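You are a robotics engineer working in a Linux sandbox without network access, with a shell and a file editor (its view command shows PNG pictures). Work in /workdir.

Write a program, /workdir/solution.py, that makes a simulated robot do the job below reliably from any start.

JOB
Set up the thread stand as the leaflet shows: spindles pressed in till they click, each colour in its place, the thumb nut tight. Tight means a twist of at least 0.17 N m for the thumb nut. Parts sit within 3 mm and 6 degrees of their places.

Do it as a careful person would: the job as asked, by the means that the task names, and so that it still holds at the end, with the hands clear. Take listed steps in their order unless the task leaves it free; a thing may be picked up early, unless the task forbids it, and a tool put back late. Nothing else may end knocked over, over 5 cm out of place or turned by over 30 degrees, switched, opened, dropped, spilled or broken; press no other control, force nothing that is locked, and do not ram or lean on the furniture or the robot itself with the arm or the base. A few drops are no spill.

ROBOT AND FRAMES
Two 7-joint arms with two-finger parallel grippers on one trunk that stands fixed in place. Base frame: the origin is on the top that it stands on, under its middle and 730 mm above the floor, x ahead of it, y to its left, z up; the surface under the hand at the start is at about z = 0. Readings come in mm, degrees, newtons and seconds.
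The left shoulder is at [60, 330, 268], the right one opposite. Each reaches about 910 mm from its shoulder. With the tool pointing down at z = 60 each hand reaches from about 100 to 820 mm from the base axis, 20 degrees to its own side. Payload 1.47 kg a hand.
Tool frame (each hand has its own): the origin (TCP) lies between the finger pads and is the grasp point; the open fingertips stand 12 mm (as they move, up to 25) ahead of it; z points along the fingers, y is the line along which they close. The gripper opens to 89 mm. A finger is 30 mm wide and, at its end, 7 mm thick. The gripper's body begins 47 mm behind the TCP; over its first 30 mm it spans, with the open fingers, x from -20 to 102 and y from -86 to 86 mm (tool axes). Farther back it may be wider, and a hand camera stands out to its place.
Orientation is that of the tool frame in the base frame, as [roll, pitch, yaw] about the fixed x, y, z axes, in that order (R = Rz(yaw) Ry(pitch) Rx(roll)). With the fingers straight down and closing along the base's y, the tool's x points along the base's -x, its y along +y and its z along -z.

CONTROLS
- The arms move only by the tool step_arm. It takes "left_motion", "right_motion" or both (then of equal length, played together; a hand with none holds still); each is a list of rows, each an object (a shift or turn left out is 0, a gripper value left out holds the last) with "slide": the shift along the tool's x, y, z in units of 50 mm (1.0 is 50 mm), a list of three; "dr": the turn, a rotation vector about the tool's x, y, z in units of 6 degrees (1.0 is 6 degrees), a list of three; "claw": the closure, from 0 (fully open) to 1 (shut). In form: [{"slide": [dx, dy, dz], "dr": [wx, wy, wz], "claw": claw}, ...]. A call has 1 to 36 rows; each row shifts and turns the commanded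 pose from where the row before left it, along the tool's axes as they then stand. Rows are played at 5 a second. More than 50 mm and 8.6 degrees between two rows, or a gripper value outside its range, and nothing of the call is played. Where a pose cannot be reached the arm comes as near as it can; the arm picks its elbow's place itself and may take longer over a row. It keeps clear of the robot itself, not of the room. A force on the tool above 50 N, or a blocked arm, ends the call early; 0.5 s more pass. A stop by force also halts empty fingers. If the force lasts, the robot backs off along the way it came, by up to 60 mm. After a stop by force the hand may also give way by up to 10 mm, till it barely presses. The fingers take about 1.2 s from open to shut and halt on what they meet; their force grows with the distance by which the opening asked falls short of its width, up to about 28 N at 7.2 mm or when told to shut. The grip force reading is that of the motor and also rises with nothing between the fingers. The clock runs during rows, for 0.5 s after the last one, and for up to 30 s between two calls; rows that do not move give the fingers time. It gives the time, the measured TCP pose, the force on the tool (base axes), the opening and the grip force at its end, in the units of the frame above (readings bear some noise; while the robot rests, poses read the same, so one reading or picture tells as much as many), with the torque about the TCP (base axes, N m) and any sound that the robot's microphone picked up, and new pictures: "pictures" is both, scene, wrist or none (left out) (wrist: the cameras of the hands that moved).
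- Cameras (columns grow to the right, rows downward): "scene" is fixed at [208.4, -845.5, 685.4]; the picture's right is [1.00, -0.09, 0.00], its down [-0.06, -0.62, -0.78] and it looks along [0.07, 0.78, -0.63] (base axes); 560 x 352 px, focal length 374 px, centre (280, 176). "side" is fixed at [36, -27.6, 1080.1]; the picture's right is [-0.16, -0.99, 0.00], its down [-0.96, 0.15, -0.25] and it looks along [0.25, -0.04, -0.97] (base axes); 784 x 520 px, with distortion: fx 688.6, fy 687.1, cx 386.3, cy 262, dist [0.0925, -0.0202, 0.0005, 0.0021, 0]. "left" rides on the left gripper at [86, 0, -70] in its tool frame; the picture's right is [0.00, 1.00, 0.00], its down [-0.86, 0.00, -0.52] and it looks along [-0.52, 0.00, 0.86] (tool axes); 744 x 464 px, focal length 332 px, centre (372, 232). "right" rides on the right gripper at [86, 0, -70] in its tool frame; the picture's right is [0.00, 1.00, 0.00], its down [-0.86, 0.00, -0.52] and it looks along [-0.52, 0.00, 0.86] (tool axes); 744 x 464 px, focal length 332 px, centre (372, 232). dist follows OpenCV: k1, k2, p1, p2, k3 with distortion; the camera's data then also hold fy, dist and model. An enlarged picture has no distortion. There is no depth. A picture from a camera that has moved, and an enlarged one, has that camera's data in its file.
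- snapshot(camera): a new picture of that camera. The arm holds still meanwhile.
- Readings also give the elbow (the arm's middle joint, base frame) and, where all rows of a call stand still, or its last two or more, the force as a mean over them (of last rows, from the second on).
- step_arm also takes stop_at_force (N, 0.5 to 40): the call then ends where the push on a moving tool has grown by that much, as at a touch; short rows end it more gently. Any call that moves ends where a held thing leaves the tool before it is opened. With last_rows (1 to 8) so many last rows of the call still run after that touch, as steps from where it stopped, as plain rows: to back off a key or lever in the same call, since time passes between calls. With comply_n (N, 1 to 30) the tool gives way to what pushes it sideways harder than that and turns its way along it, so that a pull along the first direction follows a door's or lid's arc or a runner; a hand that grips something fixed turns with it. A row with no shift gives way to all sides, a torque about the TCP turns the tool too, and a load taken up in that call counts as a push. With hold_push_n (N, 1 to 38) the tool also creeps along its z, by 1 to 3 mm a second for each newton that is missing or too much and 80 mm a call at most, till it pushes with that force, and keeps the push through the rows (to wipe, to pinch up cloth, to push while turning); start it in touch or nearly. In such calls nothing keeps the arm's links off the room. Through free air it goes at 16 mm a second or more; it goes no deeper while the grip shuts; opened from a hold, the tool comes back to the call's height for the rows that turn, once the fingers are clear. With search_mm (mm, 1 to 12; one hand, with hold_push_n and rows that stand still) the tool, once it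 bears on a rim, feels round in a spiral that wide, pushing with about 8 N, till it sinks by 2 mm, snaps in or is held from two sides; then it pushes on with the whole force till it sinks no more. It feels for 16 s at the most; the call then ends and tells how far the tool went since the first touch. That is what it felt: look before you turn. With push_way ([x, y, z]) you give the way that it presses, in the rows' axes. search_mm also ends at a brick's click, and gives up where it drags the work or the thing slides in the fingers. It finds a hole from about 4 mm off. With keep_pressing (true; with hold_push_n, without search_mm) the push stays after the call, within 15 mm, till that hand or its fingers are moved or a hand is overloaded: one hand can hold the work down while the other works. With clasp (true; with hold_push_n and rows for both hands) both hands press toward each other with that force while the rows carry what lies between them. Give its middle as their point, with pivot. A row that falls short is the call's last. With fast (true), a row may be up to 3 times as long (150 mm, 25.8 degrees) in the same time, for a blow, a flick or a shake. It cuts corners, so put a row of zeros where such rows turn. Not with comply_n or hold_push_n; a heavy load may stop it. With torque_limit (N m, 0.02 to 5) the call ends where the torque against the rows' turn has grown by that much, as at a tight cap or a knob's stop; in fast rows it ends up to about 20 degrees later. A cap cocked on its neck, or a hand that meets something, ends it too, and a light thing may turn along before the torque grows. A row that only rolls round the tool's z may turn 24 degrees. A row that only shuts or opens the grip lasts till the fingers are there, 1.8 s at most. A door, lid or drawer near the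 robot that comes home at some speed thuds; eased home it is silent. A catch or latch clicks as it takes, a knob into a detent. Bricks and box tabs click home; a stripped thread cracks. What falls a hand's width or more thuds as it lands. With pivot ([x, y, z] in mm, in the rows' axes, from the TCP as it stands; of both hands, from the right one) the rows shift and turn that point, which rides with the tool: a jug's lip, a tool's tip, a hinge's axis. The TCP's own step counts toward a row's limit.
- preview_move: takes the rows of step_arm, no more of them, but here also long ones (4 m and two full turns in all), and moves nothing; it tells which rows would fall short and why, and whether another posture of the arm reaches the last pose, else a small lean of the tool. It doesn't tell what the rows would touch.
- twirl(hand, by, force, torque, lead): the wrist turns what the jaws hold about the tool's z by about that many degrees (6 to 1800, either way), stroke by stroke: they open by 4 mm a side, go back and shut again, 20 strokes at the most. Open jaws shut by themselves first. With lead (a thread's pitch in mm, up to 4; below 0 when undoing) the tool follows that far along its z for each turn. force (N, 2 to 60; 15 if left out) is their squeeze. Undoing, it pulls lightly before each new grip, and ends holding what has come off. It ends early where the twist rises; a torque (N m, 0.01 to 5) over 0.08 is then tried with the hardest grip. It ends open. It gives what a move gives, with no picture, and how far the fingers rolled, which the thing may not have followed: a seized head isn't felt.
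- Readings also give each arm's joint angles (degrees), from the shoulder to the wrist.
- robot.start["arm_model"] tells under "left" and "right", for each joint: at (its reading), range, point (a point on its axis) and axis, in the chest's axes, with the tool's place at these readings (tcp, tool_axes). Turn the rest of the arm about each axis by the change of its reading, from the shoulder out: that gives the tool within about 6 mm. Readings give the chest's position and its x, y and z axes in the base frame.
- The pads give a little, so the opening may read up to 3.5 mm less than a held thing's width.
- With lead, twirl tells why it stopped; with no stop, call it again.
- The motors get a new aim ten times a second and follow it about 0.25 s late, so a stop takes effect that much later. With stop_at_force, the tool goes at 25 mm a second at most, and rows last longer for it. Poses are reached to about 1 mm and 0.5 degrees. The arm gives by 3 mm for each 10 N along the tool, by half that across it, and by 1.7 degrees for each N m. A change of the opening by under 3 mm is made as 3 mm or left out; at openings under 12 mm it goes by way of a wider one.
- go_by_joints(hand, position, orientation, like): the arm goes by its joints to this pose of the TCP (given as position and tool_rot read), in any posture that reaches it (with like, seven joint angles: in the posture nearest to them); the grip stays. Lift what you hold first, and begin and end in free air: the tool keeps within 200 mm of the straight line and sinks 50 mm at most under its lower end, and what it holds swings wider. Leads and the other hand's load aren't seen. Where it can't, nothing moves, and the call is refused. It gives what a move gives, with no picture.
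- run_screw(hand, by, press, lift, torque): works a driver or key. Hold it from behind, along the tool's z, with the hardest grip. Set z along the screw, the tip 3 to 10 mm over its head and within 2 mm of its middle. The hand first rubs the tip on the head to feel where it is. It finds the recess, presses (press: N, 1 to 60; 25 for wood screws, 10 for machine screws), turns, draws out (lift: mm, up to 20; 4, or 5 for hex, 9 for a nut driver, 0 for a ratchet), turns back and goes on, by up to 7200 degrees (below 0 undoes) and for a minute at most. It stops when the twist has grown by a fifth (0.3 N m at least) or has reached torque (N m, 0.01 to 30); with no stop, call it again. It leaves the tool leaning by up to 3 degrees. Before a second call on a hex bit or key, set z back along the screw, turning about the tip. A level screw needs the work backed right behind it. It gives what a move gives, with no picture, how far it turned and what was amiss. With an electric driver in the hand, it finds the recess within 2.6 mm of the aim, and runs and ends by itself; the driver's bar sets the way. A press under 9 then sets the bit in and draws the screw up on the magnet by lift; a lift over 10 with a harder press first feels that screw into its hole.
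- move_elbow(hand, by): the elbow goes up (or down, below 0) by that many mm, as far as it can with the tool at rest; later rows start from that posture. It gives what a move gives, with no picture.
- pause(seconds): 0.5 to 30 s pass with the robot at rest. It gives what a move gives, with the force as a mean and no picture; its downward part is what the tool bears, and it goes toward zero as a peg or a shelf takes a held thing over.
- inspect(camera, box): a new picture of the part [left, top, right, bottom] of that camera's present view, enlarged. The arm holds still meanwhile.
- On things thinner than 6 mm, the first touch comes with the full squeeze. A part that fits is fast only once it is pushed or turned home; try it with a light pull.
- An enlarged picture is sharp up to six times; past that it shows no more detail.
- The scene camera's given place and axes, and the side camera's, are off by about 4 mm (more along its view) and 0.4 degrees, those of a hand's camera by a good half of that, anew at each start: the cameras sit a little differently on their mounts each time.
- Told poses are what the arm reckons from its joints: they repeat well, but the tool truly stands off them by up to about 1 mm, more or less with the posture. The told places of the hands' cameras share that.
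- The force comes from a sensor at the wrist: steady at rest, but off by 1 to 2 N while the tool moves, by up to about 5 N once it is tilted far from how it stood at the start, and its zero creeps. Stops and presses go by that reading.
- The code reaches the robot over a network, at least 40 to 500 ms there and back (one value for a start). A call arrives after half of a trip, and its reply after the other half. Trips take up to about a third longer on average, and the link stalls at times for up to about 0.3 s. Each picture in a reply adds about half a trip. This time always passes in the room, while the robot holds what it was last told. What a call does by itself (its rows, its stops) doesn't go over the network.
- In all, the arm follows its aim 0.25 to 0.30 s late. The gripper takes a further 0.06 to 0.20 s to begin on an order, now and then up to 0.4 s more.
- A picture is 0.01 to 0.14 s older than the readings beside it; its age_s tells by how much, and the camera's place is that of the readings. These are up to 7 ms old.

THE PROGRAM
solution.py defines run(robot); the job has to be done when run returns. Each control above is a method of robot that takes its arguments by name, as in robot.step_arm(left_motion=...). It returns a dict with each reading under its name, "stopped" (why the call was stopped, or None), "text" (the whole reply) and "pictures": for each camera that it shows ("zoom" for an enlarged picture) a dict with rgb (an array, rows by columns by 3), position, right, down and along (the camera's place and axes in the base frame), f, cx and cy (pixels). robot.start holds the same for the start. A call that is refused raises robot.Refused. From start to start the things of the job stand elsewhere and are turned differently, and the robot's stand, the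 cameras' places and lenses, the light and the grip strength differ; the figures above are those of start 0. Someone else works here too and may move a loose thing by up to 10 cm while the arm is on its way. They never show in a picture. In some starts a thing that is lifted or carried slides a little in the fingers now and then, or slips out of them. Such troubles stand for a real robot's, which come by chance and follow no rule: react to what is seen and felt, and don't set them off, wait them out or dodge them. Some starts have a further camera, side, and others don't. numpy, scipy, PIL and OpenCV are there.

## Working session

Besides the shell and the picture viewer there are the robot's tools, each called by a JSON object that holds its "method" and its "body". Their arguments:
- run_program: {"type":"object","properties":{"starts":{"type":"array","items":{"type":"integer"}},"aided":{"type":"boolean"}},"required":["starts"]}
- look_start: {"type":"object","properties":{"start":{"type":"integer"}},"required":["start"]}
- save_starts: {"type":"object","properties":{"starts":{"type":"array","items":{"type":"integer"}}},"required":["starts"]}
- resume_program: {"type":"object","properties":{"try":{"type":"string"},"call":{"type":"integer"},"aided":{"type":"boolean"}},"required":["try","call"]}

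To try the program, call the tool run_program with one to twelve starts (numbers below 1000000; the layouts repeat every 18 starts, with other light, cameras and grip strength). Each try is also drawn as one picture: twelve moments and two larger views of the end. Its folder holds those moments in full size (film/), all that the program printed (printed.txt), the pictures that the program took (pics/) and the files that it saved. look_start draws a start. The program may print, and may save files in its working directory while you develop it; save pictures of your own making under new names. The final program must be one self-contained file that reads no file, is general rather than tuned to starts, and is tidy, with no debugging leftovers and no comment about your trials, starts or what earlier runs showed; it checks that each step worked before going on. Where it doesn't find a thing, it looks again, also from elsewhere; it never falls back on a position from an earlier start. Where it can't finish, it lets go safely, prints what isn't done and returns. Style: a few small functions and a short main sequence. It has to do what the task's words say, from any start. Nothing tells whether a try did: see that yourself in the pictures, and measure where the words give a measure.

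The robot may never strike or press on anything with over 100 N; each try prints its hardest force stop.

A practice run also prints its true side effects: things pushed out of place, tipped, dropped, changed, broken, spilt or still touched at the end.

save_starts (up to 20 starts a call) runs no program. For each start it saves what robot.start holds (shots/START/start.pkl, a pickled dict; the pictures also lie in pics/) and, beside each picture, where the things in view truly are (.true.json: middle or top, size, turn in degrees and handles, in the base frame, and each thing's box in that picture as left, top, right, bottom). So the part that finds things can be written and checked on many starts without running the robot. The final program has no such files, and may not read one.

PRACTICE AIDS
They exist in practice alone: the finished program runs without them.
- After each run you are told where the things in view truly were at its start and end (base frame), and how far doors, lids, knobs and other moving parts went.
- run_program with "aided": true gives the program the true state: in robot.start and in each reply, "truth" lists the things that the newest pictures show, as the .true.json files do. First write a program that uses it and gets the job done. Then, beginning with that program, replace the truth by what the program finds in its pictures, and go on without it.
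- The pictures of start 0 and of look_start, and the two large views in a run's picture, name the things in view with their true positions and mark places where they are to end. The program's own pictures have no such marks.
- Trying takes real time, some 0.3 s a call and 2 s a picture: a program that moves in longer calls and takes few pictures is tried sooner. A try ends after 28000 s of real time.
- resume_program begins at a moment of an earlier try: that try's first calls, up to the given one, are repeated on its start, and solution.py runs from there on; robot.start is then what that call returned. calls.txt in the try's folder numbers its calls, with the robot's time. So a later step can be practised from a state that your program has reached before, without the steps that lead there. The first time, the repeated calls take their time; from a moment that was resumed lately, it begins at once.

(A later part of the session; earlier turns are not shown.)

```bash
cd /workdir && cat src/30*.py src/40*.py
```

```text
# ------------------------------------------------------------------ pictures

WAYS = 12
LOOSE = (6, 6, 4, 0.4, 0.4, 2)


def camera_pose(shot):
    pose = shift(*shot['position'])
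    pose[:3, :3] = Rotation.from_matrix(np.array([shot['right'], shot['down'], shot['along']]).T).as_matrix()
    return pose


def table_grey(rgb):
    """The colour of the bare table, from a picture that shows much of it."""
    pixels = rgb[:len(rgb) * 5 // 8:4, ::4][15:, 37:-37].reshape(-1, 3).astype(float)
    return np.median(pixels[(np.ptp(pixels, axis=1) < 0.25 * pixels.max(1)) & (pixels.max(1) > 50)], 0)


class Picture:
    """A hand camera's picture. grey is the table's colour in it; screens are (shape, pose) pairs that hide things."""

    def __init__(self, shot, camera, grey=None, screens=()):
        self.rgb, self.focal, self.camera, self.grey, self.screens = shot['rgb'], shot['f'], camera, grey, screens
        self.centre = np.array([shot['cx'], shot['cy']]) - 0.5
        self.size = np.array(self.rgb.shape[1::-1])

    @property
    def eye(self):
        return self.camera[:3, 3]

    @cached_property
    def tones(self):
        return np.log(cv2.GaussianBlur(self.rgb.astype(np.float32), (0, 0), 0.8) + 60)

    @cached_property
    def colours(self):
        """A mask for each colour."""
        rgb = np.log((cv2.GaussianBlur(self.rgb.astype(np.float32), (0, 0), 0.8) + 4) / (self.grey + 4))
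        red, blue, light = rgb[..., 0] - rgb[..., 1], rgb[..., 2] - rgb[..., 1], rgb.max(-1)
        masks = {'green': red < -0.11,
                 'red': red + 0.6 * blue > 0.24,
                 'blue': (blue > 0.05) & (blue - 0.1 * light > 0.13),
                 'yellow': (blue < -0.42) & (light > -0.9) | (blue < -0.15) & (light > 0.35),
                 'black': (light < -0.5) & (red < 0.23) & (blue < 0.08),
                 'wood': (red > 0.13) & (blue < -0.2) & (light > -0.7),
                 'paper': (light > 0) & (blue < -0.025) & (red < 0.13),
                 'steel': (np.abs(red) < 0.12) & (np.abs(blue + 0.06) < 0.12) & self.busy}
        return {name: mask.astype(np.float32) for name, mask in masks.items()}

    @cached_property
    def slopes(self):
        """The tones' gradients as complex numbers, squared so that opposite ones add up."""
        return (((cv2.Sobel(self.tones, -1, 1, 0) + 1j * cv2.Sobel(self.tones, -1, 0, 1)) / 4) ** 2).sum(-1)

    @property
    def busy(self):
        """A mask of what lies within a few mm of an edge."""
        to_edge = cv2.distanceTransform((np.abs(self.slopes) < 0.06 ** 2).astype(np.uint8), cv2.DIST_L2, 3)
        return to_edge < 5 * self.focal / self.eye[2]

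    def edge_maps(self, reach):
        """For each of WAYS directions, how clear an edge across it is within reach (pixels) of each pixel."""
        clearness = np.clip((np.sqrt(np.abs(self.slopes)) - 0.03) / 0.1, 0, 1)
        disc, maps = cv2.getStructuringElement(cv2.MORPH_ELLIPSE, (int(reach) * 2 + 1,) * 2), []
        for way in range(WAYS):
            across = np.cos(np.angle(self.slopes) - 2 * np.pi * way / WAYS) > 0.8
            maps.append(cv2.GaussianBlur(cv2.dilate((clearness * across).astype(np.float32), disc), (0, 0), 0.3 + reach / 2))
        return np.array(maps)

    def project(self, points, camera=None):
        camera = self.camera if camera is None else camera
        local = (points - camera[:3, 3]) @ camera[:3, :3]
        return self.centre + self.focal * local[..., :2] / np.maximum(local[..., 2:], 1)

    def on_level(self, pixels, height):
        """Where the rays through the pixels meet a level plane."""
        flat = (np.asarray(pixels, float) - self.centre) / self.focal
        rays = np.concatenate([flat, np.ones_like(flat[..., :1])], -1) @ self.camera[:3, :3].T
        return self.eye + rays * (height - self.eye[2]) / np.minimum(rays[..., 2:], -0.05)

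    def scale(self, point):
        """Pixels per mm at a point."""
        return self.focal / max((point - self.eye) @ self.camera[:3, 2], 20)

    def shows(self, points, border=3):
        pixels = self.project(points)
        shown = ((pixels > border) & (pixels < self.size - 1 - border)).all(-1)
        for shape, pose in self.screens:
            shown[shown] = ~shape.hides(apply(inverse(pose), self.eye), apply(inverse(pose), points[shown]))
        return shown

    def uncovered(self):
        """A mask of all but the screens."""
        mask = np.ones(self.rgb.shape[:2], np.uint8)
        for shape, pose in self.screens:
            for solid in shape.solids:
                corners = apply(pose, solid.corners)
                if corners[:, 2].max() > PLATE_TOP + 1 and ((corners - self.eye) @ self.camera[:3, 2]).min() > 5:
                    cv2.fillConvexPoly(mask, cv2.convexHull(self.project(corners).round().astype(np.int32)), 0)
        return cv2.erode(mask, np.ones((5, 5), np.uint8))

    def sample(self, image, pixels):
        flat = pixels.reshape(len(pixels), -1, 2).astype(np.float32)
        values = cv2.remap(image, flat, None, cv2.INTER_LINEAR, borderMode=cv2.BORDER_REPLICATE)
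        return values.reshape(*pixels.shape[:-1], -1)

    def edges_near(self, pixels, normals, reach):
        """How far along each normal the likeliest edge lies, and how clear it is (0 to 1)."""
        steps = np.arange(-np.ceil(reach) - 2, np.ceil(reach) + 3)
        lines = pixels[:, None] + steps[:, None] * normals[:, None]
        along = (normals[:, ::-1] * [1, -1])[:, None]
        tones = np.mean([self.sample(self.tones, lines + k * along) for k in (-1.5, 0, 1.5)], 0)
        slope = norm(tones[:, 2:] - tones[:, :-2])
        before, peak, after, steps = slope[:, :-2], slope[:, 1:-1], slope[:, 2:], steps[2:-2]
        clearness = np.clip((peak - 0.02) / 0.06, 0, None) * ((peak >= before) & (peak > after))
        best = np.arange(len(pixels)), (np.sqrt(clearness) * np.exp(-1.5 * (steps / reach) ** 2)).argmax(1)
        fraction = (before - after)[best] / np.minimum(2 * (before - 2 * peak + after)[best], -1e-6)
        return steps[best[1]] + np.clip(fraction, -1, 1), np.minimum(clearness[best], 1)


@dataclass
class Match:
    """Contour points of a shape, paired with edges in a picture."""
    points: np.ndarray
    pixels: np.ndarray
    normals: np.ndarray
    weights: np.ndarray
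    tolerance: float

    def misses(self, picture, pose, camera=None):
        seen = picture.project(apply(pose, self.points), camera)
        return ((seen - self.pixels) * self.normals).sum(1) / self.tolerance


def match_edges(picture, shape, pose, reach):
    points, directions = shape.contour(apply(inverse(pose), picture.eye))
    shown = picture.shows(apply(pose, points))
    points, directions = points[shown], directions[shown]
    pixels = picture.project(apply(pose, points))
    normals = unit(picture.project(apply(pose, points + 0.1 * directions)) - pixels)[:, ::-1] * [1, -1]
    reach = max(reach * picture.scale(pose[:3, 3]), 2)
    offsets, clearness = picture.edges_near(pixels, normals, reach) if len(points) else np.zeros((2, 0))
    tolerance = reach / 3
    weights = np.sqrt(clearness / (1 + (offsets / tolerance) ** 2))
    return Match(points, pixels + offsets[:, None] * normals, normals, weights, tolerance)


def fit_edges(pictures, shape, guess, spread, reach, about=None, in_view=0.0):
    """Lays a shape's contour on the pictures' edges. Gives the pose and the share of the contour that agrees.

    spread says how far the pose may be from the guess: three shifts and three turns in the frame about, else in
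    the base's axes at the shape's middle. Edges are first sought within reach of the contour, then ever nearer.
    """
    def pose_at(values):
        move, rotation = (values * spread).reshape(2, 3)
        return about @ shift(*move) @ turn(rotation) @ inverse(about) @ guess

    def residuals(values):
        pose = pose_at(values)
        return np.concatenate([m.weights * m.misses(p, pose) for p, m in zip(pictures, matches)] + [3 * values])

    about = shift(*apply(guess, shape.middle)) if about is None else about
    values = np.zeros(6)
    for near in np.maximum(np.geomspace(reach, 0.7 * shape.true_to, 12), shape.true_to):
        matches = [match_edges(picture, shape, pose_at(values), near) for picture in pictures]
        values = gauss_newton(residuals, values)
    weights = np.concatenate([m.weights for m in matches])
    whole = sum(len(shape.contour(apply(inverse(guess), picture.eye))[0]) for picture in pictures)
    return pose_at(values), (weights > 0.5).sum() / max(len(weights), in_view * whole, 30)


def gauss_newton(residuals, values, step=1e-3):
    now = residuals(values)
    slopes = np.array([(residuals(values + step * axis) - now) / step for axis in np.eye(len(values))]).T
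    return values - np.linalg.lstsq(slopes, now, rcond=None)[0]


def fit_mount(pictures, shape, guess):
    """From pictures of one shape taken from several sides: the camera's offset on its mount, and the shape's pose."""
    spread = np.array([3, 3, 3, 0.3, 0.3, 0.3, 5, 5, 0.5, 0.1, 0.1, 3])

    def poses_at(values):
        move, rotation, *nudge = (values * spread).reshape(4, 3)
        return shift(*move) @ turn(rotation), nudged(guess, *nudge)

    def residuals(values):
        offset, pose = poses_at(values)
        misses = [m.weights * m.misses(p, pose, p.camera @ offset) for p, m in zip(pictures, matches)]
        return np.concatenate(misses + [10 * values])

    matches = [match_edges(p, shape, fit_edges([p], shape, guess, LOOSE, 9)[0], 0.5) for p in pictures]
    values = np.zeros(12)
    for _ in range(3):
        values = gauss_newton(residuals, values)
    return poses_at(values)


# ------------------------------------------------------------------ the robot's body

DOWN = turn(180 * X)
TRUNK = Shape(block((-110, 84), (-28, 28), (85, 125)), drum(0, 85, 52, count=16),
              drum(0, 700, 26, count=12, pose=shift(z=115) @ turn(-14 * Y)), spacing=6)
COLUMN = Shape(drum(0, 16, 65, count=24), drum(16, 320, 46, count=24), spacing=6)
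TABLE = Shape(block((-2000, 2000), (-2000, 2000), (-500, 0)), spacing=4000)


def tool_turn(yaw, pitch=0.0):
    """Fingers down and the camera toward yaw; a positive pitch lifts the camera over the fingers."""
    return turn(yaw * Z) @ DOWN @ turn(pitch * Y)


def tip_reach(opening):
    return np.interp(opening, (0, 12, 25, 40, 60, 75, 89), (24.4, 25.1, 25.1, 24, 20.9, 17.2, 12.3))


@lru_cache(None)
def finger_shape(opening):
    tip, half, solids = tip_reach(opening), opening / 2, []
    for side in (-1, 1):
        for width, ys, zs in ((15, (half, half + 7), (tip - 45, tip)), (8, (half, half + 14), (tip - 45, tip - 9)),
                              (15, (half + 2, half + 21), (tip - 56, tip - 36)),
                              (15, (8 + half / 2, half + 20), (-60, tip - 52)),
                              (8, (half + 5, half + 40), (-60, tip - 50)), (8, (20, 54 + 0.8 * half), (-100, tip - 59))):
            solids.append(block((-width, width), side * np.array(ys), zs))
    return Shape(*solids, spacing=3)


@lru_cache(None)
def hand_shape(*openings):
    """The gripper with its camera, and with its fingers at each of the openings."""
    body = Solid(block((-37, 37), (-46, 46), (0, 1)).low[:, :2], block((-21, 21), (-51, 51), (0, 1)).low[:, :2], -150, -47)
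    return Shape(*[solid for opening in openings for solid in finger_shape(opening).solids], body,
                 drum(-290, -150, 42, count=16), block((-10, 10), (35, 56), (-176, -154)),
                 block((-56, -20), (-18, 18), (-122, -85)), block((74, 110), (-14, 14), (-105, -68)),
                 block((20, 80), (-7, 7), (-132, -92)), spacing=5)


class Chain:
    """An arm's kinematics."""

    def __init__(self, model, chest):
        self.rest, self.limits = np.array(model['at']), np.array(model['range'])
        self.points, self.axes = apply(chest, model['point']), np.array(model['axis']) @ chest[:3, :3].T
        self.tool = shift(*model['tcp'])
        self.tool[:3, :3] = np.array(model['tool_axes']).T
        self.tool = chest @ self.tool
        self.shoulder = self.points[0]

    def forward(self, joints):
        """A point on each joint's axis, the axes, and the tool's pose."""
        frame, points, axes = np.eye(4), [], []
        for point, axis, angle in zip(self.points, self.axes, joints - self.rest):
            points.append(frame[:3, :3] @ point + frame[:3, 3])
            axes.append(frame[:3, :3] @ axis)
            joint = turn(axis * angle)
            joint[:3, 3] = point - joint[:3, :3] @ point
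            frame = frame @ joint
        return np.array(points), np.array(axes), frame @ self.tool

    def solve(self, pose, swivel):
        """Joint angles for a pose, with the third joint at swivel; None where there are none."""
        way = pose[:3, 3] - 247 * pose[:3, 2] - self.shoulder
        heading = np.degrees(np.arctan2(way[1], way[0])) * np.sign(self.axes[0, 2])
        joints = np.array([heading - swivel, -15, swivel, 115, 0, 80, 0])
        _, axes, tool = self.forward(joints)
        joints[6] = turn_of(pose @ inverse(tool)) @ axes[6]
        moving = [0, 1, 3, 4, 5, 6]
        for _ in range(25):
            points, axes, tool = self.forward(joints)
            error = np.r_[(pose - tool)[:3, 3] / 300, cv2.Rodrigues(pose[:3, :3] @ tool[:3, :3].T)[0].ravel()]
            if norm(error) < 1e-3:
                joints[6] = (joints[6] + 180) % 360 - 180
                return joints if self.is_usable(joints) else None
            slopes = np.c_[np.cross(axes, tool[:3, 3] - points) / 300, axes][moving]
            step = np.linalg.solve(slopes @ slopes.T + 1e-3 * np.eye(6), slopes @ error)
            joints[moving] += np.degrees(step / max(1, norm(step) / 0.6))
        return None

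    def is_usable(self, joints):
        """Whether the joints are off their stops, the wrist is bent and the forearm is clear of the shoulder."""
        slack = np.minimum(joints - self.limits[:, 0], self.limits[:, 1] - joints)
        return slack.min() > 4 and slack[3] > 4 + 0.12 * abs(joints[2]) and slack[6] > 12 and joints[5] > 12

    def may_reach(self, pose):
        return 150 < norm((pose[:3, 3] - 247 * pose[:3, 2] - self.shoulder)[:2]) < 750

    def balls(self, joints):
        """Centres and radii of balls that cover the links from the shoulder to the wrist."""
        points, axes, _ = self.forward(joints)
        shoulder, elbow, wrist = points[[1, 3, 5]]
        centres = [shoulder + 72 * axes[1], shoulder - 72 * axes[1], elbow + 72 * axes[3], elbow - 72 * axes[3],
                   wrist + 45 * axes[5], wrist - 45 * axes[5],
                   *np.linspace(shoulder, elbow, 5), *np.linspace(elbow, wrist, 7)[1:]]
        return np.array(centres), np.array([50] * 6 + [60] * 10 + [48])
```

```bash
cd /workdir && cat src/45*.py src/47*.py src/50*.py src/60*.py
```

```text
# ------------------------------------------------------------------ the things and their places

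ROUND = 24
PLAY = 8
PITCHES = (0, 15, -15, 30, -30, 45, -45, 60, -60, 75, 90, -90, -120, -135, 150)


@dataclass
class Grip:
    """The tool's pose in a part's frame, the width between the pads, and how awkward that hold is."""
    tool: np.ndarray
    width: int
    cost: float = 0.0

    @property
    def pitch(self):
        return angle_between(self.tool[:3, 2], -Z)


@dataclass(eq=False)
class Kind:
    """What the things of one make have in common."""
    shape: Shape
    step: float             # the spacing of the places at which it is sought
    tilts: tuple = (0,)     # the tilts at which it may come to rest
    levels: tuple = (4,)    # about how high its support may be
    faces: float = 180      # how far it may be turned away from the robot
    turns: int = 1          # in how many turns about its axis it is the same
    flips: bool = False     # whether either end may be up
    heights: tuple = ()     # points on its axis that may be gripped
    bites: tuple = ()       # where such a point may lie on the pads: aside from their middle, and in from their tips
    entry: float = 0        # how far it slides on or into its host
    steepest: float = 95    # the greatest pitch of a grip with which it is put in its place
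    topples: float = 0      # let go at a smaller tilt than this it ends up standing; 0 if it cannot stand

    def resting(self, attitude, spot):
        """The pose with that attitude, its middle over the spot and its lowest point level with it."""
        pose = attitude @ shift(*-self.shape.middle)
        return nudged(pose, spot - Z * apply(pose, self.shape.corners)[:, 2].min())

    @cached_property
    def rests(self):
        """Its resting poses over the origin."""
        poses = []
        for tilt, level in product(self.tilts, self.levels):
            sweep = np.sin(np.radians(tilt)) if self.turns == ROUND else 1
            count = 1 + int(sweep * self.faces / 45 * self.shape.radius / self.step)
            poses += [self.resting(turn(yaw * Z) @ turn(tilt * X), level * Z)
                      for yaw in np.linspace(-self.faces, self.faces, count, endpoint=False)]
        return poses

    def alike(self, pose):
        """The poses that come to the same as this one."""
        if self.turns == ROUND:
            pose = pose @ turn(-Z * np.degrees(np.arctan2(pose[2, 0], pose[2, 1])))
        ends = [np.eye(4), shift(*2 * self.shape.middle) @ DOWN][:1 + self.flips]
        return np.array([pose @ end @ turn(Z * 360 * k / self.turns) for end in ends for k in range(self.turns)])

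    @cached_property
    def grips(self):
        grips, along = [], np.arange(-30, 31)
        for pitch, height, (aside, bite), side in product(PITCHES, self.heights, self.bites, (1, -1)):
            sine, cosine = np.sin(np.radians(pitch)), np.cos(np.radians(pitch))
            on_pad = (np.abs(side * aside + along * sine) <= 15) & (bite + along * cosine >= 0) | (along == 0)
            girths = self.shape.girths(height + along[on_pad])
            width = round(girths.max())
            cost = 0.4 * (self.heights.index(height) + self.bites.index((aside, bite))) + 12 / (girths > 0).sum()
            for yaw in (0, 180)[:1 + (self.turns == 1)] if aside or side > 0 else ():
                tool = shift(z=height) @ tool_turn(yaw, pitch) @ shift(-side * aside, 0, bite - tip_reach(width))
                if gap_between(hand_shape(width + PLAY), tool, self.shape, np.eye(4)) > 1:
                    grips.append(Grip(tool, width, cost))
        return grips


STANDS = Kind(STAND, 8)
RACKS = Kind(RACK, 8, levels=(0,))
TRAYS = Kind(TRAY, 8, levels=(0,), faces=90)
LECTERNS = Kind(LECTERN, 8, levels=(7,), faces=20)
BOBBINS = Kind(BOBBIN, 2, (0, 30, 60, 90), (4, 24), turns=ROUND, flips=True,
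               heights=(6, 8), bites=((0, 4), (7, 4), (12, 3)), entry=15, steepest=50, topples=35)
SPINDLES = Kind(SPINDLE, 3, (90, 70), (4, 24), turns=ROUND, flips=True,
                heights=(85, 93, 70, 50), bites=((0, 13), (0, 2.8), (10, 1.6)), entry=12)
HOLDERS = Kind(HOLDER, 3, (0, 20, 70, 98, 125, 180), (4, 24), turns=ROUND,
               heights=(26, 17), bites=((0, 8), (7, 8), (10, 5)), entry=88, steepest=50, topples=22)
CONES = Kind(CONE, 4, (0, 16, 45, 75, 98, 115), (4, 24), turns=ROUND,
             heights=(60, 45), bites=((0, 8), (10, 5)), entry=88, topples=12)
MASTS = Kind(MAST, 4, (90, 70, 110), (4, 24), turns=4, heights=(160, 130, 100), bites=((0, 18), (0, 4.5), (10, 3.3)), entry=30)
BARS = Kind(BAR, 5, levels=(4, 20), heights=(4,), bites=((25, 2.8), (45, 2.8)), entry=18, steepest=35, topples=5)
NUTS = Kind(NUT, 2, (0, 25, 75, 100, 155, 180), (4, 24), turns=ROUND,
            heights=(15,), bites=((0, 6), (10, 3)), entry=10, steepest=6, topples=18)


@dataclass(eq=False)
class Thing:
    """A thing on the table."""
    name: str
    kind: Kind
    colour: str
    host: object = None     # the thing that a part goes on
    seat: object = None     # its place in the host's frame
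    pose: object = None     # where it was last seen
    hint: object = None     # while it is lost: the pose about which to seek it
    done: bool = False

    @property
    def lost(self):
        return self.pose is None or self.hint is not None

    @property
    def shape(self):
        return self.kind.shape

    @property
    def middle(self):
        return apply(self.pose, self.shape.middle)

    @property
    def corners(self):
        return apply(self.pose, self.shape.corners)

    @property
    def place(self):
        return self.host.pose @ self.seat


def leaflet(stand):
    """The parts in the leaflet's order."""
    sides = ('left', 'middle', 'right')
    bobbins = [Thing(f'{colour} bobbin', BOBBINS, colour, stand, shift(*at, PLATE_TOP))
               for colour, at in zip(('red', 'blue'), PINS)]
    spindles = [Thing(f'{side} spindle', SPINDLES, 'steel', stand, shift(*at, PLATE_TOP)) for side, at in zip(sides, SEATS)]
    holders = [Thing(f'{side} cone holder', HOLDERS, 'black', stand, shift(*at, SEAT_TOP)) for side, at in zip(sides, SEATS)]
    cones = [Thing(f'{colour} cone', CONES, colour, stand, shift(*at, SEAT_TOP))
             for colour, at in zip(('red', 'yellow', 'blue'), SEATS)]
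    mast = Thing('mast', MASTS, 'steel', stand, shift(*SOCKET, PLATE_TOP))
    bar = Thing('guide bar', BARS, 'black', mast, shift(z=180.4))
    return [*bobbins, *spindles, *holders, *cones, mast, bar, Thing('thumb nut', NUTS, 'yellow', mast, shift(z=188.4))]


def search(picture, thing, centre, half_width, step):
    """Tries a thing's resting poses all over a square of the table. Gives (score, pose) pairs, the likeliest first."""
    def cells(points):
        pixels = np.clip(picture.project(points) + 1.5, 0, picture.size + 1).astype(int)
        return pixels[..., 1], pixels[..., 0]

    shape, rests, scale = thing.shape, thing.kind.rests, picture.scale(centre)
    mask = picture.colours[thing.colour] * picture.uncovered()
    to_colour = np.pad(cv2.distanceTransform((mask == 0).astype(np.uint8), cv2.DIST_L2, 3), 1, mode='edge') / scale
    edges = np.pad(picture.edge_maps(0.5 * step * scale), ((0, 0), (1, 1), (1, 1)), constant_values=0.4)
    mask, found, offsets = np.pad(mask, 1, constant_values=0.6), [], grid(min(10 * step, half_width), step)
    for tile, rest in product(grid(half_width + 10 * step, 21 * step) + centre * (X + Y), rests):
        pose = shift(*tile) @ rest
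        spots = offsets[to_colour[cells(apply(pose, shape.middle) + offsets)] < 11]
        if len(spots):
            eye = apply(inverse(pose), picture.eye)
            skin = apply(pose, some(shape.skin(eye), 30))
            shares = mask[cells(skin + spots[:, None])].sum(1) / max(len(skin), 3)
            spots, shares = spots[shares > 0.3], shares[shares > 0.3]
        if len(spots):
            points, directions = (some(rows, 100) for rows in shape.contour(eye))
            along = picture.project(apply(pose, points + 0.1 * directions)) - picture.project(apply(pose, points))
            ways = np.round(np.arctan2(along[:, 0], -along[:, 1]) * WAYS / np.pi).astype(int) % WAYS
            scores = edges[(ways, *cells(apply(pose, points) + spots[:, None]))].mean(1) * np.sqrt(shares)
            found.append((scores.max(), nudged(pose, spots[scores.argmax()])))
    return sorted(found, key=lambda pair: -pair[0])


# ------------------------------------------------------------------ moving and looking

SWIVELS = (0, 30, -30, 55, -55, 75, -75)
OPEN = 89


class Setback(Exception):
    """A step did not go as planned; look again and start it anew."""


class GiveUp(Exception):
    """The job cannot be finished."""


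class Link:
    """The robot and its newest readings."""

    def __init__(self, robot):
        self.robot, self.readings, self.still, self.clicked = robot, robot.start, True, False

    def call(self, control, **arguments):
        try:
            reply = getattr(self.robot, control)(**arguments)
        except self.robot.Refused as refusal:
            raise Setback(f'{control} was refused: {refusal}') from None
        if 'time' in reply:
            self.readings, self.still = reply, control == 'pause'
        self.clicked |= bool(re.search('heard:.*(snap|click)', reply['text']))
        return reply

    def settle(self):
        if not self.still:
            self.call('pause', seconds=0.5)


class Hand:
    """One arm with its gripper and camera."""

    def __init__(self, link, name):
        self.link, self.name = link, name
        start = link.robot.start
        chest = shift(*start['chest position'])
        chest[:3, :3] = np.array(start['chest axes']).T
        self.chain = Chain(start['arm_model'][name], chest)
        shot = link.call('snapshot', camera=name)['pictures'][name]
        self.lens = Picture(shot, np.eye(4))
        self.told_mount = inverse(self.pose) @ camera_pose(shot)
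        self.mount = self.told_mount
        self.park = shift(self.chain.shoulder[0] + 300, self.chain.shoulder[1], 330) @ tool_turn(0, 12)
        self.park_joints = self.chain.solve(self.park, 0)
        self.grey, self.load, self.load_pose = None, None, None

    def read(self, reading):
        return np.array(self.link.readings[f'{self.name}_{reading}'])

    @property
    def pose(self):
        pose = shift(*self.read('position'))
        pose[:3, :3] = Rotation.from_euler('xyz', self.read('tool_rot'), degrees=True).as_matrix()
        return pose

    @property
    def joints(self):
        return self.read('joint angles')

    @property
    def opening(self):
        return float(self.read('opening'))

    def command(self, control, **arguments):
        """Runs a control and keeps track of the load. Tells why the move stopped early, or None."""
        stopped = self.link.call(control, **arguments)['stopped']
        if self.load:
            self.load.pose = self.pose @ self.load_pose
            if self.opening < 3 or 'left the tool' in (stopped or ''):
                self.lose_load()
        return stopped

    def lose_load(self):
        part, self.load = self.load, None
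        part.hint, part.pose = part.pose, None
        self.set_opening(np.ptp(part.shape.solids[0].corners[:, 1]) + PLAY)
        self.glide(nudged(self.pose, 60 * Z), stop_at_force=10)
        raise Setback(f'the {part.name} slipped out of the fingers')

    def play(self, rows, **options):
        return self.command('step_arm', **{f'{self.name}_motion': rows}, **options)

    def set_opening(self, opening):
        if abs(opening - self.opening) > 2:
            self.play([{'claw': float(np.clip(1 - opening / OPEN, 0, 1))}])

    def glide(self, goal, pace=25.0, **options):
        """Moves in a straight line, by about pace mm a row. Tells why it stopped early, or None."""
        step = inverse(self.pose) @ goal
        count = int(np.clip(np.ceil(max(norm(step[:3, 3]) / pace, norm(turn_of(step)) / 5)), 1, 36))
        rotation = turn_of(step) / count
        rows = [{'slide': (turn(-k * rotation)[:3, :3] @ step[:3, 3] / count / 50).tolist(),
                 'dr': (rotation / 6).tolist()} for k in range(count)]
        return self.play(rows, **options)

    def swing_to(self, pose, joints):
        angles = Rotation.from_matrix(pose[:3, :3]).as_euler('xyz', degrees=True)
        stopped = self.command('go_by_joints', hand=self.name, position=pose[:3, 3].tolist(),
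                               orientation=angles.tolist(), like=joints.tolist())
        if stopped:
            raise Setback(stopped)

    def look(self, points=None, border=8.0, screens=()):
        """A picture, enlarged so that it just holds the points with a border (mm) around them."""
        self.link.settle()
        box = None if points is None else self.box_around(points, border)
        if box is None:
            shot = self.link.call('snapshot', camera=self.name)['pictures'][self.name]
        else:
            shot = self.link.call('inspect', camera=self.name, box=box)['pictures']['zoom']
        tool = camera_pose(shot) @ inverse(self.told_mount)
        return Picture(shot, tool @ self.mount, self.grey, [(finger_shape(round(self.opening)), tool), *screens])

    def box_around(self, points, border):
        local = apply(inverse(self.pose @ self.mount), np.atleast_2d(points))
        pixels, size = self.lens.project(local), self.lens.size
        low, high = np.clip(pixels.min(0), 0, size), np.clip(pixels.max(0), 0, size)
        share = max(((high - low + 2 * border * self.lens.scale(local.mean(0))) / size).max(), 1 / 6)
        if share > 0.9:
            return None
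        corner = np.clip((low + high - share * size) / 2, 0, (1 - share) * size)
        return [round(float(value)) for value in (*corner, *(corner + share * size))]


# ------------------------------------------------------------------ keeping clear

TRAVEL_GAP = 12.0


class Room:
    """What the arms have to keep clear of: the things on the table, the walls and each other."""

    def __init__(self, hands, things):
        self.hands, self.things = hands, things
        self.fixtures = [(TABLE, np.eye(4)), (TRUNK, np.eye(4))]
        self.fixtures += [(COLUMN, shift(*hand.chain.shoulder[:2])) for hand in hands]
        self.limits = np.array([max(hand.pose[0, 3] for hand in hands) + 160, hands[0].chain.shoulder[1] + 145])

    def other(self, hand):
        return self.hands[hand is self.hands[0]]

    def update(self, thing, pose):
        """Notes a thing's pose, and that of the parts which are on it."""
        thing.pose, thing.hint = pose, None
        for part in self.things:
            if part.done and part.host is thing:
                self.update(part, part.place)

    def floor(self, points):
        """The height of the table, the boards or the stand under the points, leaving out what is near an edge."""
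        heights = np.zeros(len(points))
        for thing in self.things:
            if thing.pose is not None and thing.kind in (STANDS, RACKS, TRAYS):
                flat = apply(inverse(thing.pose), points) * (X + Y)
                for solid in thing.shape.solids:
                    over = (flat @ solid.normals[:-2].T - solid.offsets[:-2]).max(1) < -3
                    heights[over] = PLATE_TOP if solid is STAND.solids[0] else solid.most[2]
        return heights

    def obstacles(self, but=()):
        held = [hand.load for hand in self.hands]
        return [(thing.shape, thing.pose) for thing in self.things
                if thing.pose is not None and thing not in held and thing not in but]

    def gap(self, shape, pose, but=()):
        return min(gap_between(shape, pose, *other) for other in self.fixtures + self.obstacles(but))

    def hidden_share(self, points, eye, but):
        """The share of the points that other parts hide from the eye."""
        hidden = np.zeros(len(points), bool)
        for thing in self.things:
            if thing.pose is not None and thing.host and thing is not but:
                hidden |= thing.shape.hides(apply(inverse(thing.pose), eye), apply(inverse(thing.pose), points))
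        return hidden.mean()

    def arm_gap(self, hand, joints, parked=False):
        """How near an arm's links come to anything, and its gripper to the walls and the other arm."""
        other = self.other(hand)
        other_joints = other.park_joints if parked else other.joints
        (centres, radii), (other_centres, other_radii) = hand.chain.balls(joints), other.chain.balls(other_joints)
        gripper, tool, other_tool = hand_shape(OPEN), hand.chain.forward(joints)[2], other.chain.forward(other_joints)[2]
        obstacles = self.fixtures[:2] + self.obstacles() + [(gripper, other_tool)]
        reach = np.vstack([centres + radii[:, None], apply(tool, gripper.corners)])[:, :2].max(0)
        return min((self.limits - reach).min(),
                   (norm(centres[:, None] - other_centres) - radii[:, None] - other_radii).min(),
                   gripper.gap_to(apply(inverse(tool), other_centres), other_radii),
                   gripper.gap_to(apply(inverse(tool), centres[:2]), radii[:2]),
                   gap_between(gripper, tool, gripper, other_tool),
                   *[shape.gap_to(apply(inverse(pose), centres), radii) for shape, pose in obstacles])

    def posture(self, hand, *poses, like=0.0, parked=False):
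        """Joint angles for the first pose, in a posture that reaches all the poses and keeps clear; or None."""
        for swivel in sorted(SWIVELS, key=lambda angle: abs(angle - like)):
            postures = []
            for pose in poses:
                joints = hand.chain.solve(pose, swivel)
                if joints is None or self.arm_gap(hand, joints, parked) < TRAVEL_GAP:
                    break
                postures.append(joints)
            else:
                if np.ptp(postures, axis=0).max() < 60:
                    return postures[0]
        return None

    def gap_at(self, hand, joints):
        tool = hand.chain.forward(joints)[2]
        load = self.gap(hand.load.shape, tool @ hand.load_pose) if hand.load else FAR
        return min(load, self.gap(hand_shape(round(hand.opening)), tool), self.arm_gap(hand, joints))

    def sweep_is_clear(self, hand, start, end, gap):
        """Whether a move by joints keeps the gap; next to a tight start or end it need only be no tighter."""
        length = norm((hand.chain.forward(end)[2] - hand.chain.forward(start)[2])[:3, 3])
        count = int(max(length / 15, np.abs(end - start).max() / 8)) + 2
        first, last = self.gap_at(hand, start), self.gap_at(hand, end)
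        return all(self.gap_at(hand, start + (end - start) * k / count)
                   >= min(gap, first + 2 * k - 4, last + 2 * (count - k) - 4) for k in range(1, count))

    def routes(self, hand, pose, joints):
        """Lists of (pose, joints) that lead to a goal, ever higher above the table."""
        def raised(tool, like, height):
            tool = nudged(tool, Z * (height - tool[2, 3]))
            return tool, self.posture(hand, tool, like=like[2])

        goal = (pose, joints)
        yield [goal]
        for height in max(pose[2, 3], hand.pose[2, 3]) + np.array([5, 45, 90, 150, 220]):
            up, over = raised(hand.pose, hand.joints, height), raised(pose, joints, height)
            middle = raised(hand.park, np.zeros(3), height)
            for route in ([up], [over], [up, over], [middle], [up, middle], [middle, over], [up, middle, over]):
                if all(stop is not None and self.gap_at(hand, stop) >= TRAVEL_GAP for _, stop in route):
                    yield route + [goal]

    def travel(self, hand, pose, joints=None):
        """Takes a hand through free air to a pose."""
        joints = self.posture(hand, pose) if joints is None else joints
        if joints is None:
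            raise Setback(f'the {hand.name} hand cannot reach {pose[:3, 3].round()}')
        for gap in (TRAVEL_GAP, 3):
            for route in self.routes(hand, pose, joints):
                stops = [hand.joints] + [stop for _, stop in route]
                if all(self.sweep_is_clear(hand, a, b, gap) for a, b in zip(stops, stops[1:])):
                    for stop in route:
                        hand.swing_to(*stop)
                    return
        raise Setback(f'the {hand.name} hand has no free way to {pose[:3, 3].round()}')

    def park(self, hand):
        if norm((hand.pose - hand.park)[:3, 3]) > 5:
            self.travel(hand, hand.park)

    def hand_for(self, point):
        """The hand that gets to a point best; the other one gets out of its way."""
        hand = min(self.hands, key=lambda hand: norm(hand.chain.shoulder - point) + 0.5 * norm(hand.pose[:3, 3] - point))
        self.park(self.other(hand))
        return hand
```

```bash
cd /workdir && cat src/70*.py src/80*.py src/90*.py
```

```text
# ------------------------------------------------------------------ finding things

AGREES = 0.55
LEVEL = (5, 5, 0.5, 0.2, 0.2, 3)
TABLE_TILES = [np.array([x, y, BOARD_TOP]) for x in (170, 340, 510) for y in range(-500, 401, 180)]


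def colour_share(picture, thing, pose):
    skin = apply(pose, thing.shape.skin(apply(inverse(pose), picture.eye)))
    skin = skin[picture.shows(skin)]
    return picture.sample(picture.colours[thing.colour], picture.project(skin)).sum() / max(len(skin), 4) if len(skin) else 0


def share_in_view(picture, shape, pose):
    return picture.shows(apply(pose, shape.contour(apply(inverse(pose), picture.eye))[0])).mean()


def best_fit(pictures, shape, guesses, spread, reaches, **options):
    return max((fit_edges(pictures, shape, guess, spread, reach, **options) for guess, reach in product(guesses, reaches)),
               key=lambda fit: fit[1])


class Finder:
    """Keeps the things' poses up to date from the hand cameras' pictures."""

    def __init__(self, room):
        self.room = room

    def look(self, hand, points=None, border=8.0, at=None):
        """A picture in which all that is known counts as a screen, save the thing looked at."""
        screens = [(thing.shape, thing.pose) for thing in self.room.things if not thing.lost and thing is not at]
        return hand.look(points, border, screens + self.room.fixtures[1:])

    def view(self, hand, point, side=0, pitch=0, distance=290):
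        """Aims a hand's camera at a point, from about that side of the line from the shoulder. Tells whether it could."""
        heading = np.degrees(np.arctan2(*(point - hand.chain.shoulder)[1::-1]))
        for farther, less, aside in product((0, 50, 110), (0, 15, -25, 30, -50), (0, -25, 25, -50, 50)):
            tool = tool_turn(heading + side + aside, pitch - less)
            tool[:3, 3] = point - apply(tool @ hand.mount, Z * (distance + farther))
            if self.room.gap(hand_shape(OPEN), tool) > 2 * TRAVEL_GAP:
                with suppress(Setback):
                    self.room.travel(hand, tool)
                    if not hand.load:
                        hand.set_opening(OPEN)
                    return True
        return False

    def calibrate(self, hand, stand):
        """Finds how the camera truly sits on the hand, from views of the stand. Tells whether that worked."""
        pictures = []
        for side, pitch in ((-100, 0), (0, 25), (20, -15), (100, 0)):
            if self.view(hand, stand.middle, side, pitch):
                pictures.append(self.look(hand, stand.middle, 100, at=stand))
                if fit_edges(pictures[-1:], stand.shape, stand.pose, LOOSE, 9)[1] < AGREES:
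                    stand.hint = stand.pose
                    return False
        offset, stand.pose = fit_mount(pictures, stand.shape, stand.pose)
        hand.mount = hand.mount @ offset
        return True

    def settled(self, thing, pose, eye):
        """The pose moved along the line of sight until the thing rests on what is under it."""
        shape = thing.shape
        if np.radians(tilt_of(pose)) * np.ptp(shape.corners[:, 0]) < 3:
            pose = nudged(pose @ shift(*shape.middle), rotation_vector=swing(pose[:3, 2], Z)) @ shift(*-shape.middle)
        for _ in range(3):
            points, sight = apply(pose, shape.feelers), apply(pose, shape.middle) - eye
            drop = (points[:, 2] - self.room.floor(points)).min()
            if drop < 7:
                pose = nudged(pose, -sight * drop / min(sight[2], -0.5 * norm(sight)))
        return pose

    def confirm(self, picture, thing, guesses):
        """Takes a thing as found if it fits the picture near one of the guesses."""
        reaches = thing.kind.step * np.array([0.4, 1.0])
        socketed = thing.colour == 'steel' and tilt_of(guesses[0]) < 10
        if socketed:
            pose, agreement = best_fit([picture], thing.shape, guesses, (2, 2, 0.7, 1, 1, 3), reaches,
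                                       about=guesses[0], in_view=0.4)
        elif thing.host is None:
            pose, agreement = best_fit([picture], thing.shape, guesses, LEVEL, reaches, in_view=0.3)
        else:
            guesses = [self.settled(thing, guess, picture.eye) for guess in guesses]
            pose, agreement = best_fit([picture], thing.shape, guesses, (4, 4, 3, 8, 8, 4), reaches, in_view=0.65)
            pose = self.settled(thing, pose, picture.eye)
        found = agreement > AGREES and (socketed or colour_share(picture, thing, pose) > 0.4)
        if found:
            self.room.update(thing, pose)
        return found

    def check_others(self, hand, but):
        """Marks the things as lost that should be in plain view and are not there."""
        picture = self.look(hand)
        screens = picture.screens
        for thing in self.room.things:
            if not (thing.lost or thing.done or thing is but):
                picture.screens = [screen for screen in screens if screen[1] is not thing.pose]
                if share_in_view(picture, thing.shape, thing.pose) > 0.6 and norm(thing.middle - picture.eye) < 350:
                    if fit_edges([picture], thing.shape, thing.pose, (2, 2, 1, 1, 1, 1), 3)[1] < 0.35:
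                        thing.hint = thing.pose
                        raise Setback(f'the {thing.name} is not where it was')

    def try_hint(self, hand, thing):
        corners = apply(thing.hint, thing.shape.corners)
        return self.confirm(self.look(hand, corners), thing, [thing.hint])

    def scan(self, hand, centre, half_width, things):
        """Seeks the lost ones of the things in a square of the table, from where the hand is."""
        picture = self.look(hand, centre + grid(half_width, half_width), 0)
        for thing in (thing for thing in things if thing.lost):
            tried, step = [], thing.kind.step
            for score, guess in search(picture, thing, centre, half_width, step):
                spot = apply(guess, thing.shape.middle)
                if score < 0.42 or len(tried) == 3 or not thing.lost:
                    break
                if all(norm(spot - other) > min(thing.shape.radius, 40) for other in tried):
                    tried.append(spot)
                    close = self.look(hand, apply(guess, thing.shape.corners), 6 * step)
                    guesses = [pose for _, pose in search(close, thing, spot, 5 * step, step / 2)[:4]]
                    if self.confirm(close, thing, [guess] + guesses):
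                        picture.screens.append((thing.shape, thing.pose))

    def seek(self, thing):
        """Looks for a lost thing where it should be, then all over the table and from several sides."""
        near = apply(thing.hint, thing.shape.middle) * (X + Y) + BOARD_TOP * Z
        tiles = sorted(TABLE_TILES, key=lambda tile: norm(tile - near))
        for side, tile in [*product((0, 80), [near]), *product((0, -80), tiles[:5]), *product((20, 90), tiles)]:
            hand = self.room.hand_for(tile)
            if self.view(hand, tile, side) and not (tile is near and self.try_hint(hand, thing)):
                self.scan(hand, tile, 130, [thing] + [other for other in self.room.things if other.kind is BOBBINS and other is not thing])
            if not thing.lost:
                return
        raise GiveUp(f'the {thing.name} is nowhere to be seen')


# ------------------------------------------------------------------ choosing a grip

ROOMY, TIGHT = 6.0, 0.8
LIFT, HOVER = 45.0, 16.0


@dataclass
class Stance:
    """A part's pose for taking or leaving it, the arm's joints just short of it, and how awkward that is."""
    pose: np.ndarray
    joints: np.ndarray
    cost: float


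def standoff(part, grip):
    """How far the tool stands back from a grip when its fingers are well clear of the part."""
    points = apply(inverse(grip.tool), part.shape.feelers)
    return 50 - points[np.abs(points[:, 0]) < 40, 2].min()


def slant_costs(hand, tools):
    """A cost for each tool pose that grows as it leans and as the wrist is twisted."""
    outward, facing = unit((tools[:, :3, 3] - hand.chain.shoulder) * (X + Y)), unit(np.cross(Z, tools[:, :3, 1]))
    lean, twist = (np.degrees(np.arccos(np.clip(cosine, -1, 1))) for cosine in (-tools[:, 2, 2], (outward * facing).sum(1)))
    return np.where(lean < 100, 0.025 * lean + 0.005 * twist, np.inf)


class Planner:
    """Chooses the hand, the grip and the arm's posture for moving a part."""

    def __init__(self, room):
        self.room = room

    def stance(self, hand, part, grip, poses, height=None, budget=100.0):
        """The handiest of a part's poses for taking it or, given a height to come down from, for leaving it; or None."""
        room, shape, best = self.room, hand_shape(grip.width, grip.width + PLAY), None
        tools = poses @ grip.tool
        costs = slant_costs(hand, tools)
        costs[(tools[:, 2, :3] @ shape.corners.T).min(1) + tools[:, 2, 3] < TIGHT] = np.inf
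        for cost, pose, tool in sorted(zip(costs, poses, tools), key=lambda option: option[0]):
            if cost >= budget:
                break
            if height is None:
                path = [nudged(tool, LIFT * Z)] + [tool @ shift(z=-back) for back in np.linspace(5, standoff(part, grip), 4)]
            else:
                path = [nudged(tool, up * Z) for up in np.linspace(5, max(height + HOVER, standoff(part, grip)), 5)]
            if hand.chain.may_reach(tool) and room.gap(shape, tool, but=[part]) > TIGHT:
                gap = min(ROOMY, *[room.gap(shape, stop, but=[part]) for stop in path])
                hidden = room.hidden_share(apply(pose, some(part.shape.feelers, 40)), (path[-1] @ hand.mount)[:3, 3], part)
                cost += 8 / max(gap, 0.01) - 8 / ROOMY + 4 * hidden
                joints = room.posture(hand, path[-1], path[0], tool, parked=True) if cost < budget and gap > TIGHT else None
                if joints is not None:
                    best, budget = Stance(pose, joints, cost), cost - 0.3
        return best

    def move(self, part, grips, goals, height):
        """The handiest (hand, grip, stance) for taking a part so that it can be left at one of the goals; or None."""
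        starts, choices = part.kind.alike(part.pose), []
        for hand, grip in product(self.room.hands, grips):
            fixed = grip.cost + 0.003 * abs(part.middle[1] - hand.chain.shoulder[1])
            choices.append((fixed, *[slant_costs(hand, poses @ grip.tool).min() for poses in (starts, goals)], hand, grip))
        best, budget = None, 100.0
        for fixed, least_take, least_leave, hand, grip in sorted(choices, key=lambda choice: sum(choice[:3])):
            if fixed + least_take + least_leave >= budget:
                break
            take = self.stance(hand, part, grip, starts, None, budget - fixed - least_leave)
            leave = take and self.stance(hand, part, grip, goals, height, budget - fixed - take.cost)
            if leave:
                best, budget = (hand, grip, take), fixed + take.cost + leave.cost - 0.5
        return best

    def free_spots(self, part):
        """A few level, bare spots near a part that a hand pointing down can reach."""
        ring = Shape(drum(1, 60, part.shape.radius + 20, count=12), spacing=10)
        spots = []
        for spot in sorted(grid(480, 30) + 340 * X, key=lambda spot: norm(spot - part.middle)):
            handy = min(norm((spot - hand.chain.shoulder)[:2]) for hand in self.room.hands) > 240
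            inside = 180 < spot[0] and (spot[:2] < self.room.limits - (150, 110)).all()
            if handy and inside and len(spots) < 4 and all(norm(spot - other) > 80 for other in spots):
                floor = self.room.floor(ring.feelers + spot)
                if np.ptp(floor) == 0 and self.room.gap(ring, shift(*spot + floor[0] * Z), but=[part]) > 0:
                    spots.append(spot + floor[0] * Z)
        return spots

    def rest_stops(self, part):
        """Sets of poses in which to put a part down for a better grip: standing if it can, else lying."""
        kind, spots = part.kind, self.free_spots(part)
        for tilts in ((0, kind.topples, -kind.topples), (90, -90))[not kind.topples:] if spots else ():
            yield np.array([kind.resting(turn(yaw * Z) @ turn(tilt * Y), spot)
                            for spot, tilt, yaw in product(spots, tilts, range(0, 360, 30))])

    def next_take(self, part):
        """How to take a part so that it can go to its place, or else to a rest stop."""
        kind = part.kind
        move = self.move(part, [grip for grip in kind.grips if grip.pitch < kind.steepest], kind.alike(part.place), kind.entry)
        for goals in () if move else self.rest_stops(part):
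            move = move or self.move(part, kind.grips, goals, 0)
        if move is None:
            raise GiveUp(f'no hand can get at the {part.name}')
        return move


# ------------------------------------------------------------------ the job

ATTEMPTS = 24
CLICK_FORCES = (14, 27, 40)
NUT_TORQUE = 0.25


class Job:
    """The steps of the job."""

    def __init__(self, robot):
        self.link = Link(robot)
        self.hands = [Hand(self.link, 'left'), Hand(self.link, 'right')]
        self.stand, self.lectern = Thing('stand', STANDS, 'green'), Thing('leaflet', LECTERNS, 'paper')
        self.rack, self.tray = Thing('rack', RACKS, 'wood'), Thing('tray', TRAYS, 'wood')
        self.parts = leaflet(self.stand)
        self.room = Room(self.hands, [self.lectern, self.stand, self.rack, self.tray, *self.parts])
        self.finder, self.planner = Finder(self.room), Planner(self.room)

    def survey(self):
        room, finder = self.room, self.finder
        for hand in self.hands[::-1]:
            if hand.pose[2, 3] < hand.park[2, 3] - 10:
                hand.glide(nudged(hand.pose, Z * (hand.park - hand.pose)[2, 3]))
            room.park(hand)
            hand.grey = table_grey(hand.look().rgb)
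        for pitch, hand in product((35, 20), self.hands[::-1]):
            if self.lectern.lost:
                hand.glide(hand.park @ turn(pitch * Y))
                finder.scan(hand, np.array([570, 0, 0]), 250, [self.lectern])
                hand.glide(hand.park)
        for hand, board in zip(self.hands, (self.rack, self.tray)):
            finder.scan(hand, np.array([330, 0.6 * hand.park[1, 3], 0]), 250, [self.stand, board])
        room.limits = np.array([self.lectern.pose[0, 3] + 195, max(room.limits[1], self.rack.pose[1, 3] + 285)])
        for part, at in zip((part for part in self.parts if part.colour == 'steel'), (*RACK_SPINDLES, RACK_MAST)):
            part.pose = self.rack.pose @ shift(*at, BOARD_TOP)
        for hand, board in zip(self.hands, (self.rack, self.tray)):
            while not finder.calibrate(hand, self.stand):
                finder.seek(self.stand)
            room.park(hand)
            finder.confirm(finder.look(hand, board.corners, at=board), board, [board.pose])
            mine = [part for part in self.parts[::-1] if part.lost and (part.kind in (HOLDERS, NUTS)) == (board is self.rack)]
            for part in mine:
                part.hint = board.pose
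            finder.scan(hand, board.middle, 190, mine)

    def take(self, part):
        hand, grip, stance = self.planner.next_take(part)
        back = standoff(part, grip)
        self.room.park(self.room.other(hand))
        hand.set_opening(grip.width + PLAY)
        self.room.travel(hand, stance.pose @ grip.tool @ shift(z=-back), stance.joints)
        self.finder.check_others(hand, but=part)
        part.hint = stance.pose
        if not self.finder.try_hint(hand, part):
            raise Setback(f'the {part.name} is not where it was')
        tool = part.pose @ grip.tool
        hand.glide(tool @ shift(z=15 - back))
        if hand.glide(tool, pace=4, stop_at_force=5):
            if norm((hand.pose - tool)[:3, 3]) > 3:
                hand.glide(tool @ shift(z=-back))
                part.hint = part.pose
                raise Setback(f'the fingers met something beside the {part.name}')
            hand.glide(hand.pose @ shift(z=-1))
        hand.set_opening(0)
        if abs(hand.opening - grip.width) > 4.5:
            hand.set_opening(max(hand.opening, grip.width) + PLAY)
            hand.glide(tool @ shift(z=-back))
            part.hint = part.pose
            raise Setback(f'the fingers missed the {part.name}')
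        hand.load, hand.load_pose = part, inverse(hand.pose) @ part.pose
        hand.load_pose[1, 3] = 0
        hand.glide(nudged(hand.pose, LIFT * Z), pace=8)

    def measure_load(self, hand, picture):
        part, tool = hand.load, picture.camera @ inverse(hand.mount)
        pose, agreement = best_fit([picture], part.shape, [tool @ hand.load_pose], (1, 0.2, 2, 0.3, 2, 0.3), (1.2, 3, 6),
                                   about=tool @ shift(z=15))
        hand.load_pose = inverse(tool) @ pose

    def measure_host(self, hand, part, close):
        host = part.host
        pictures = [close, self.finder.look(hand, host.corners, at=host)]
        close.screens = pictures[1].screens
        spread = (3, 3, 0.5, 0.1, 0.1, 2) if host is self.stand else (1, 1, 0.5, 1, 1, 2)
        pose, agreement = best_fit(pictures, host.shape, [host.pose], spread, (1.5, 4), about=host.pose)
        if agreement < 0.45:
            self.stand.hint = self.stand.pose
            raise Setback(f'the {host.name} is not where it was')
        self.room.update(host, pose)

    def insert(self, hand, stance):
        part, entry = hand.load, hand.load.kind.entry
        seat = inverse(part.host.pose) @ stance.pose

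        def tool_at(height):
            return nudged(part.host.pose @ seat @ inverse(hand.load_pose), height * part.host.pose[:3, 2])

        def height():
            return (hand.pose - tool_at(0))[2, 3]

        self.room.travel(hand, tool_at(entry + HOVER), stance.joints)
        close = self.finder.look(hand, np.vstack([part.corners, apply(part.place, grid(22, 22) + entry * Z)]), 5, at=part)
        self.measure_load(hand, close)
        self.measure_host(hand, part, close)
        hand.glide(tool_at(entry + 4), pace=5)
        hand.glide(tool_at(-4), pace=3, stop_at_force=5)
        print(part.name, 'height', height())
        if height() > entry - 3 and part.kind is not NUTS:
            hand.glide(tool_at(entry + HOVER), pace=5)
            raise Setback(f'the {part.name} did not go on')
        if part.kind is NUTS:
            for _ in range(3):
                reply = self.link.call('twirl', hand=hand.name, by=1800, force=15, torque=NUT_TORQUE, lead=1)
                if reply['stopped']:
                    break
        self.let_go(hand)

    def let_go(self, hand):
        part = hand.load
        up = standoff(part, Grip(inverse(hand.load_pose), 0))
        part.hint, hand.load = part.pose, None
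        hand.set_opening(hand.opening + PLAY)
        hand.glide(nudged(hand.pose, max(part.kind.entry + HOVER, up) * Z), pace=12)
        self.finder.try_hint(hand, part)

    def leave(self, hand):
        part, grip = hand.load, Grip(inverse(hand.load_pose), round(hand.opening))
        self.room.park(self.room.other(hand))
        if grip.pitch < part.kind.steepest:
            stance = self.planner.stance(hand, part, grip, part.kind.alike(part.place), part.kind.entry)
            if stance:
                return self.insert(hand, stance)
        for goals in self.planner.rest_stops(part):
            stance = self.planner.stance(hand, part, grip, goals, 0)
            if stance:
                tool = stance.pose @ grip.tool
                self.room.travel(hand, nudged(tool, 2 * HOVER * Z), stance.joints)
                hand.glide(tool, pace=3, stop_at_force=4)
                return self.let_go(hand)
        raise GiveUp(f'there is no room to put the {part.name} down')

    def press_home(self, spindle):
        press = Grip(shift(*2 * spindle.shape.middle + tip_reach(0) * Z) @ DOWN, 0)
        hand = min(self.hands, key=lambda hand: norm(hand.pose[:3, 3] - spindle.middle))
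        stance = self.planner.stance(hand, spindle, press, spindle.kind.alike(spindle.pose), 0)
        tool = stance.pose @ press.tool
        hand.set_opening(0)
        self.room.travel(hand, nudged(tool, HOVER * Z), stance.joints)
        for force in CLICK_FORCES:
            if not self.link.clicked:
                hand.glide(nudged(tool, -16 * Z), pace=1.5, stop_at_force=force)
        hand.glide(nudged(tool, 25 * Z))
        if not self.link.clicked:
            spindle.hint = spindle.pose
            raise Setback(f'the {spindle.name} did not click')

    def is_in_place(self, part):
        offsets = [inverse(part.place) @ pose for pose in part.kind.alike(part.pose)]
        best = min(offsets, key=lambda offset: norm(turn_of(offset)))
        print(part.name, 'offset', best[:3, 3], turn_of(best))
        return norm(best[:3, 3]) < 5 and norm(turn_of(best)) < 10

    def fit(self, part):
        self.link.clicked = False
        for _ in range(ATTEMPTS):
            try:
                for thing in self.room.things:
                    if thing.lost:
                        self.finder.seek(thing)
                holders = [hand for hand in self.hands if hand.load]
                if holders:
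                    self.leave(holders[0])
                elif not self.is_in_place(part):
                    self.take(part)
                else:
                    if part.kind is SPINDLES:
                        self.press_home(part)
                    part.done = True
                    return
            except Setback as setback:
                print(setback)
        raise GiveUp(f'the {part.name} would not go to its place')


def run(robot):
    job = Job(robot)
    job.survey()
    for part in job.parts:
        job.fit(part)
    for hand in job.hands:
        job.room.park(hand)
```

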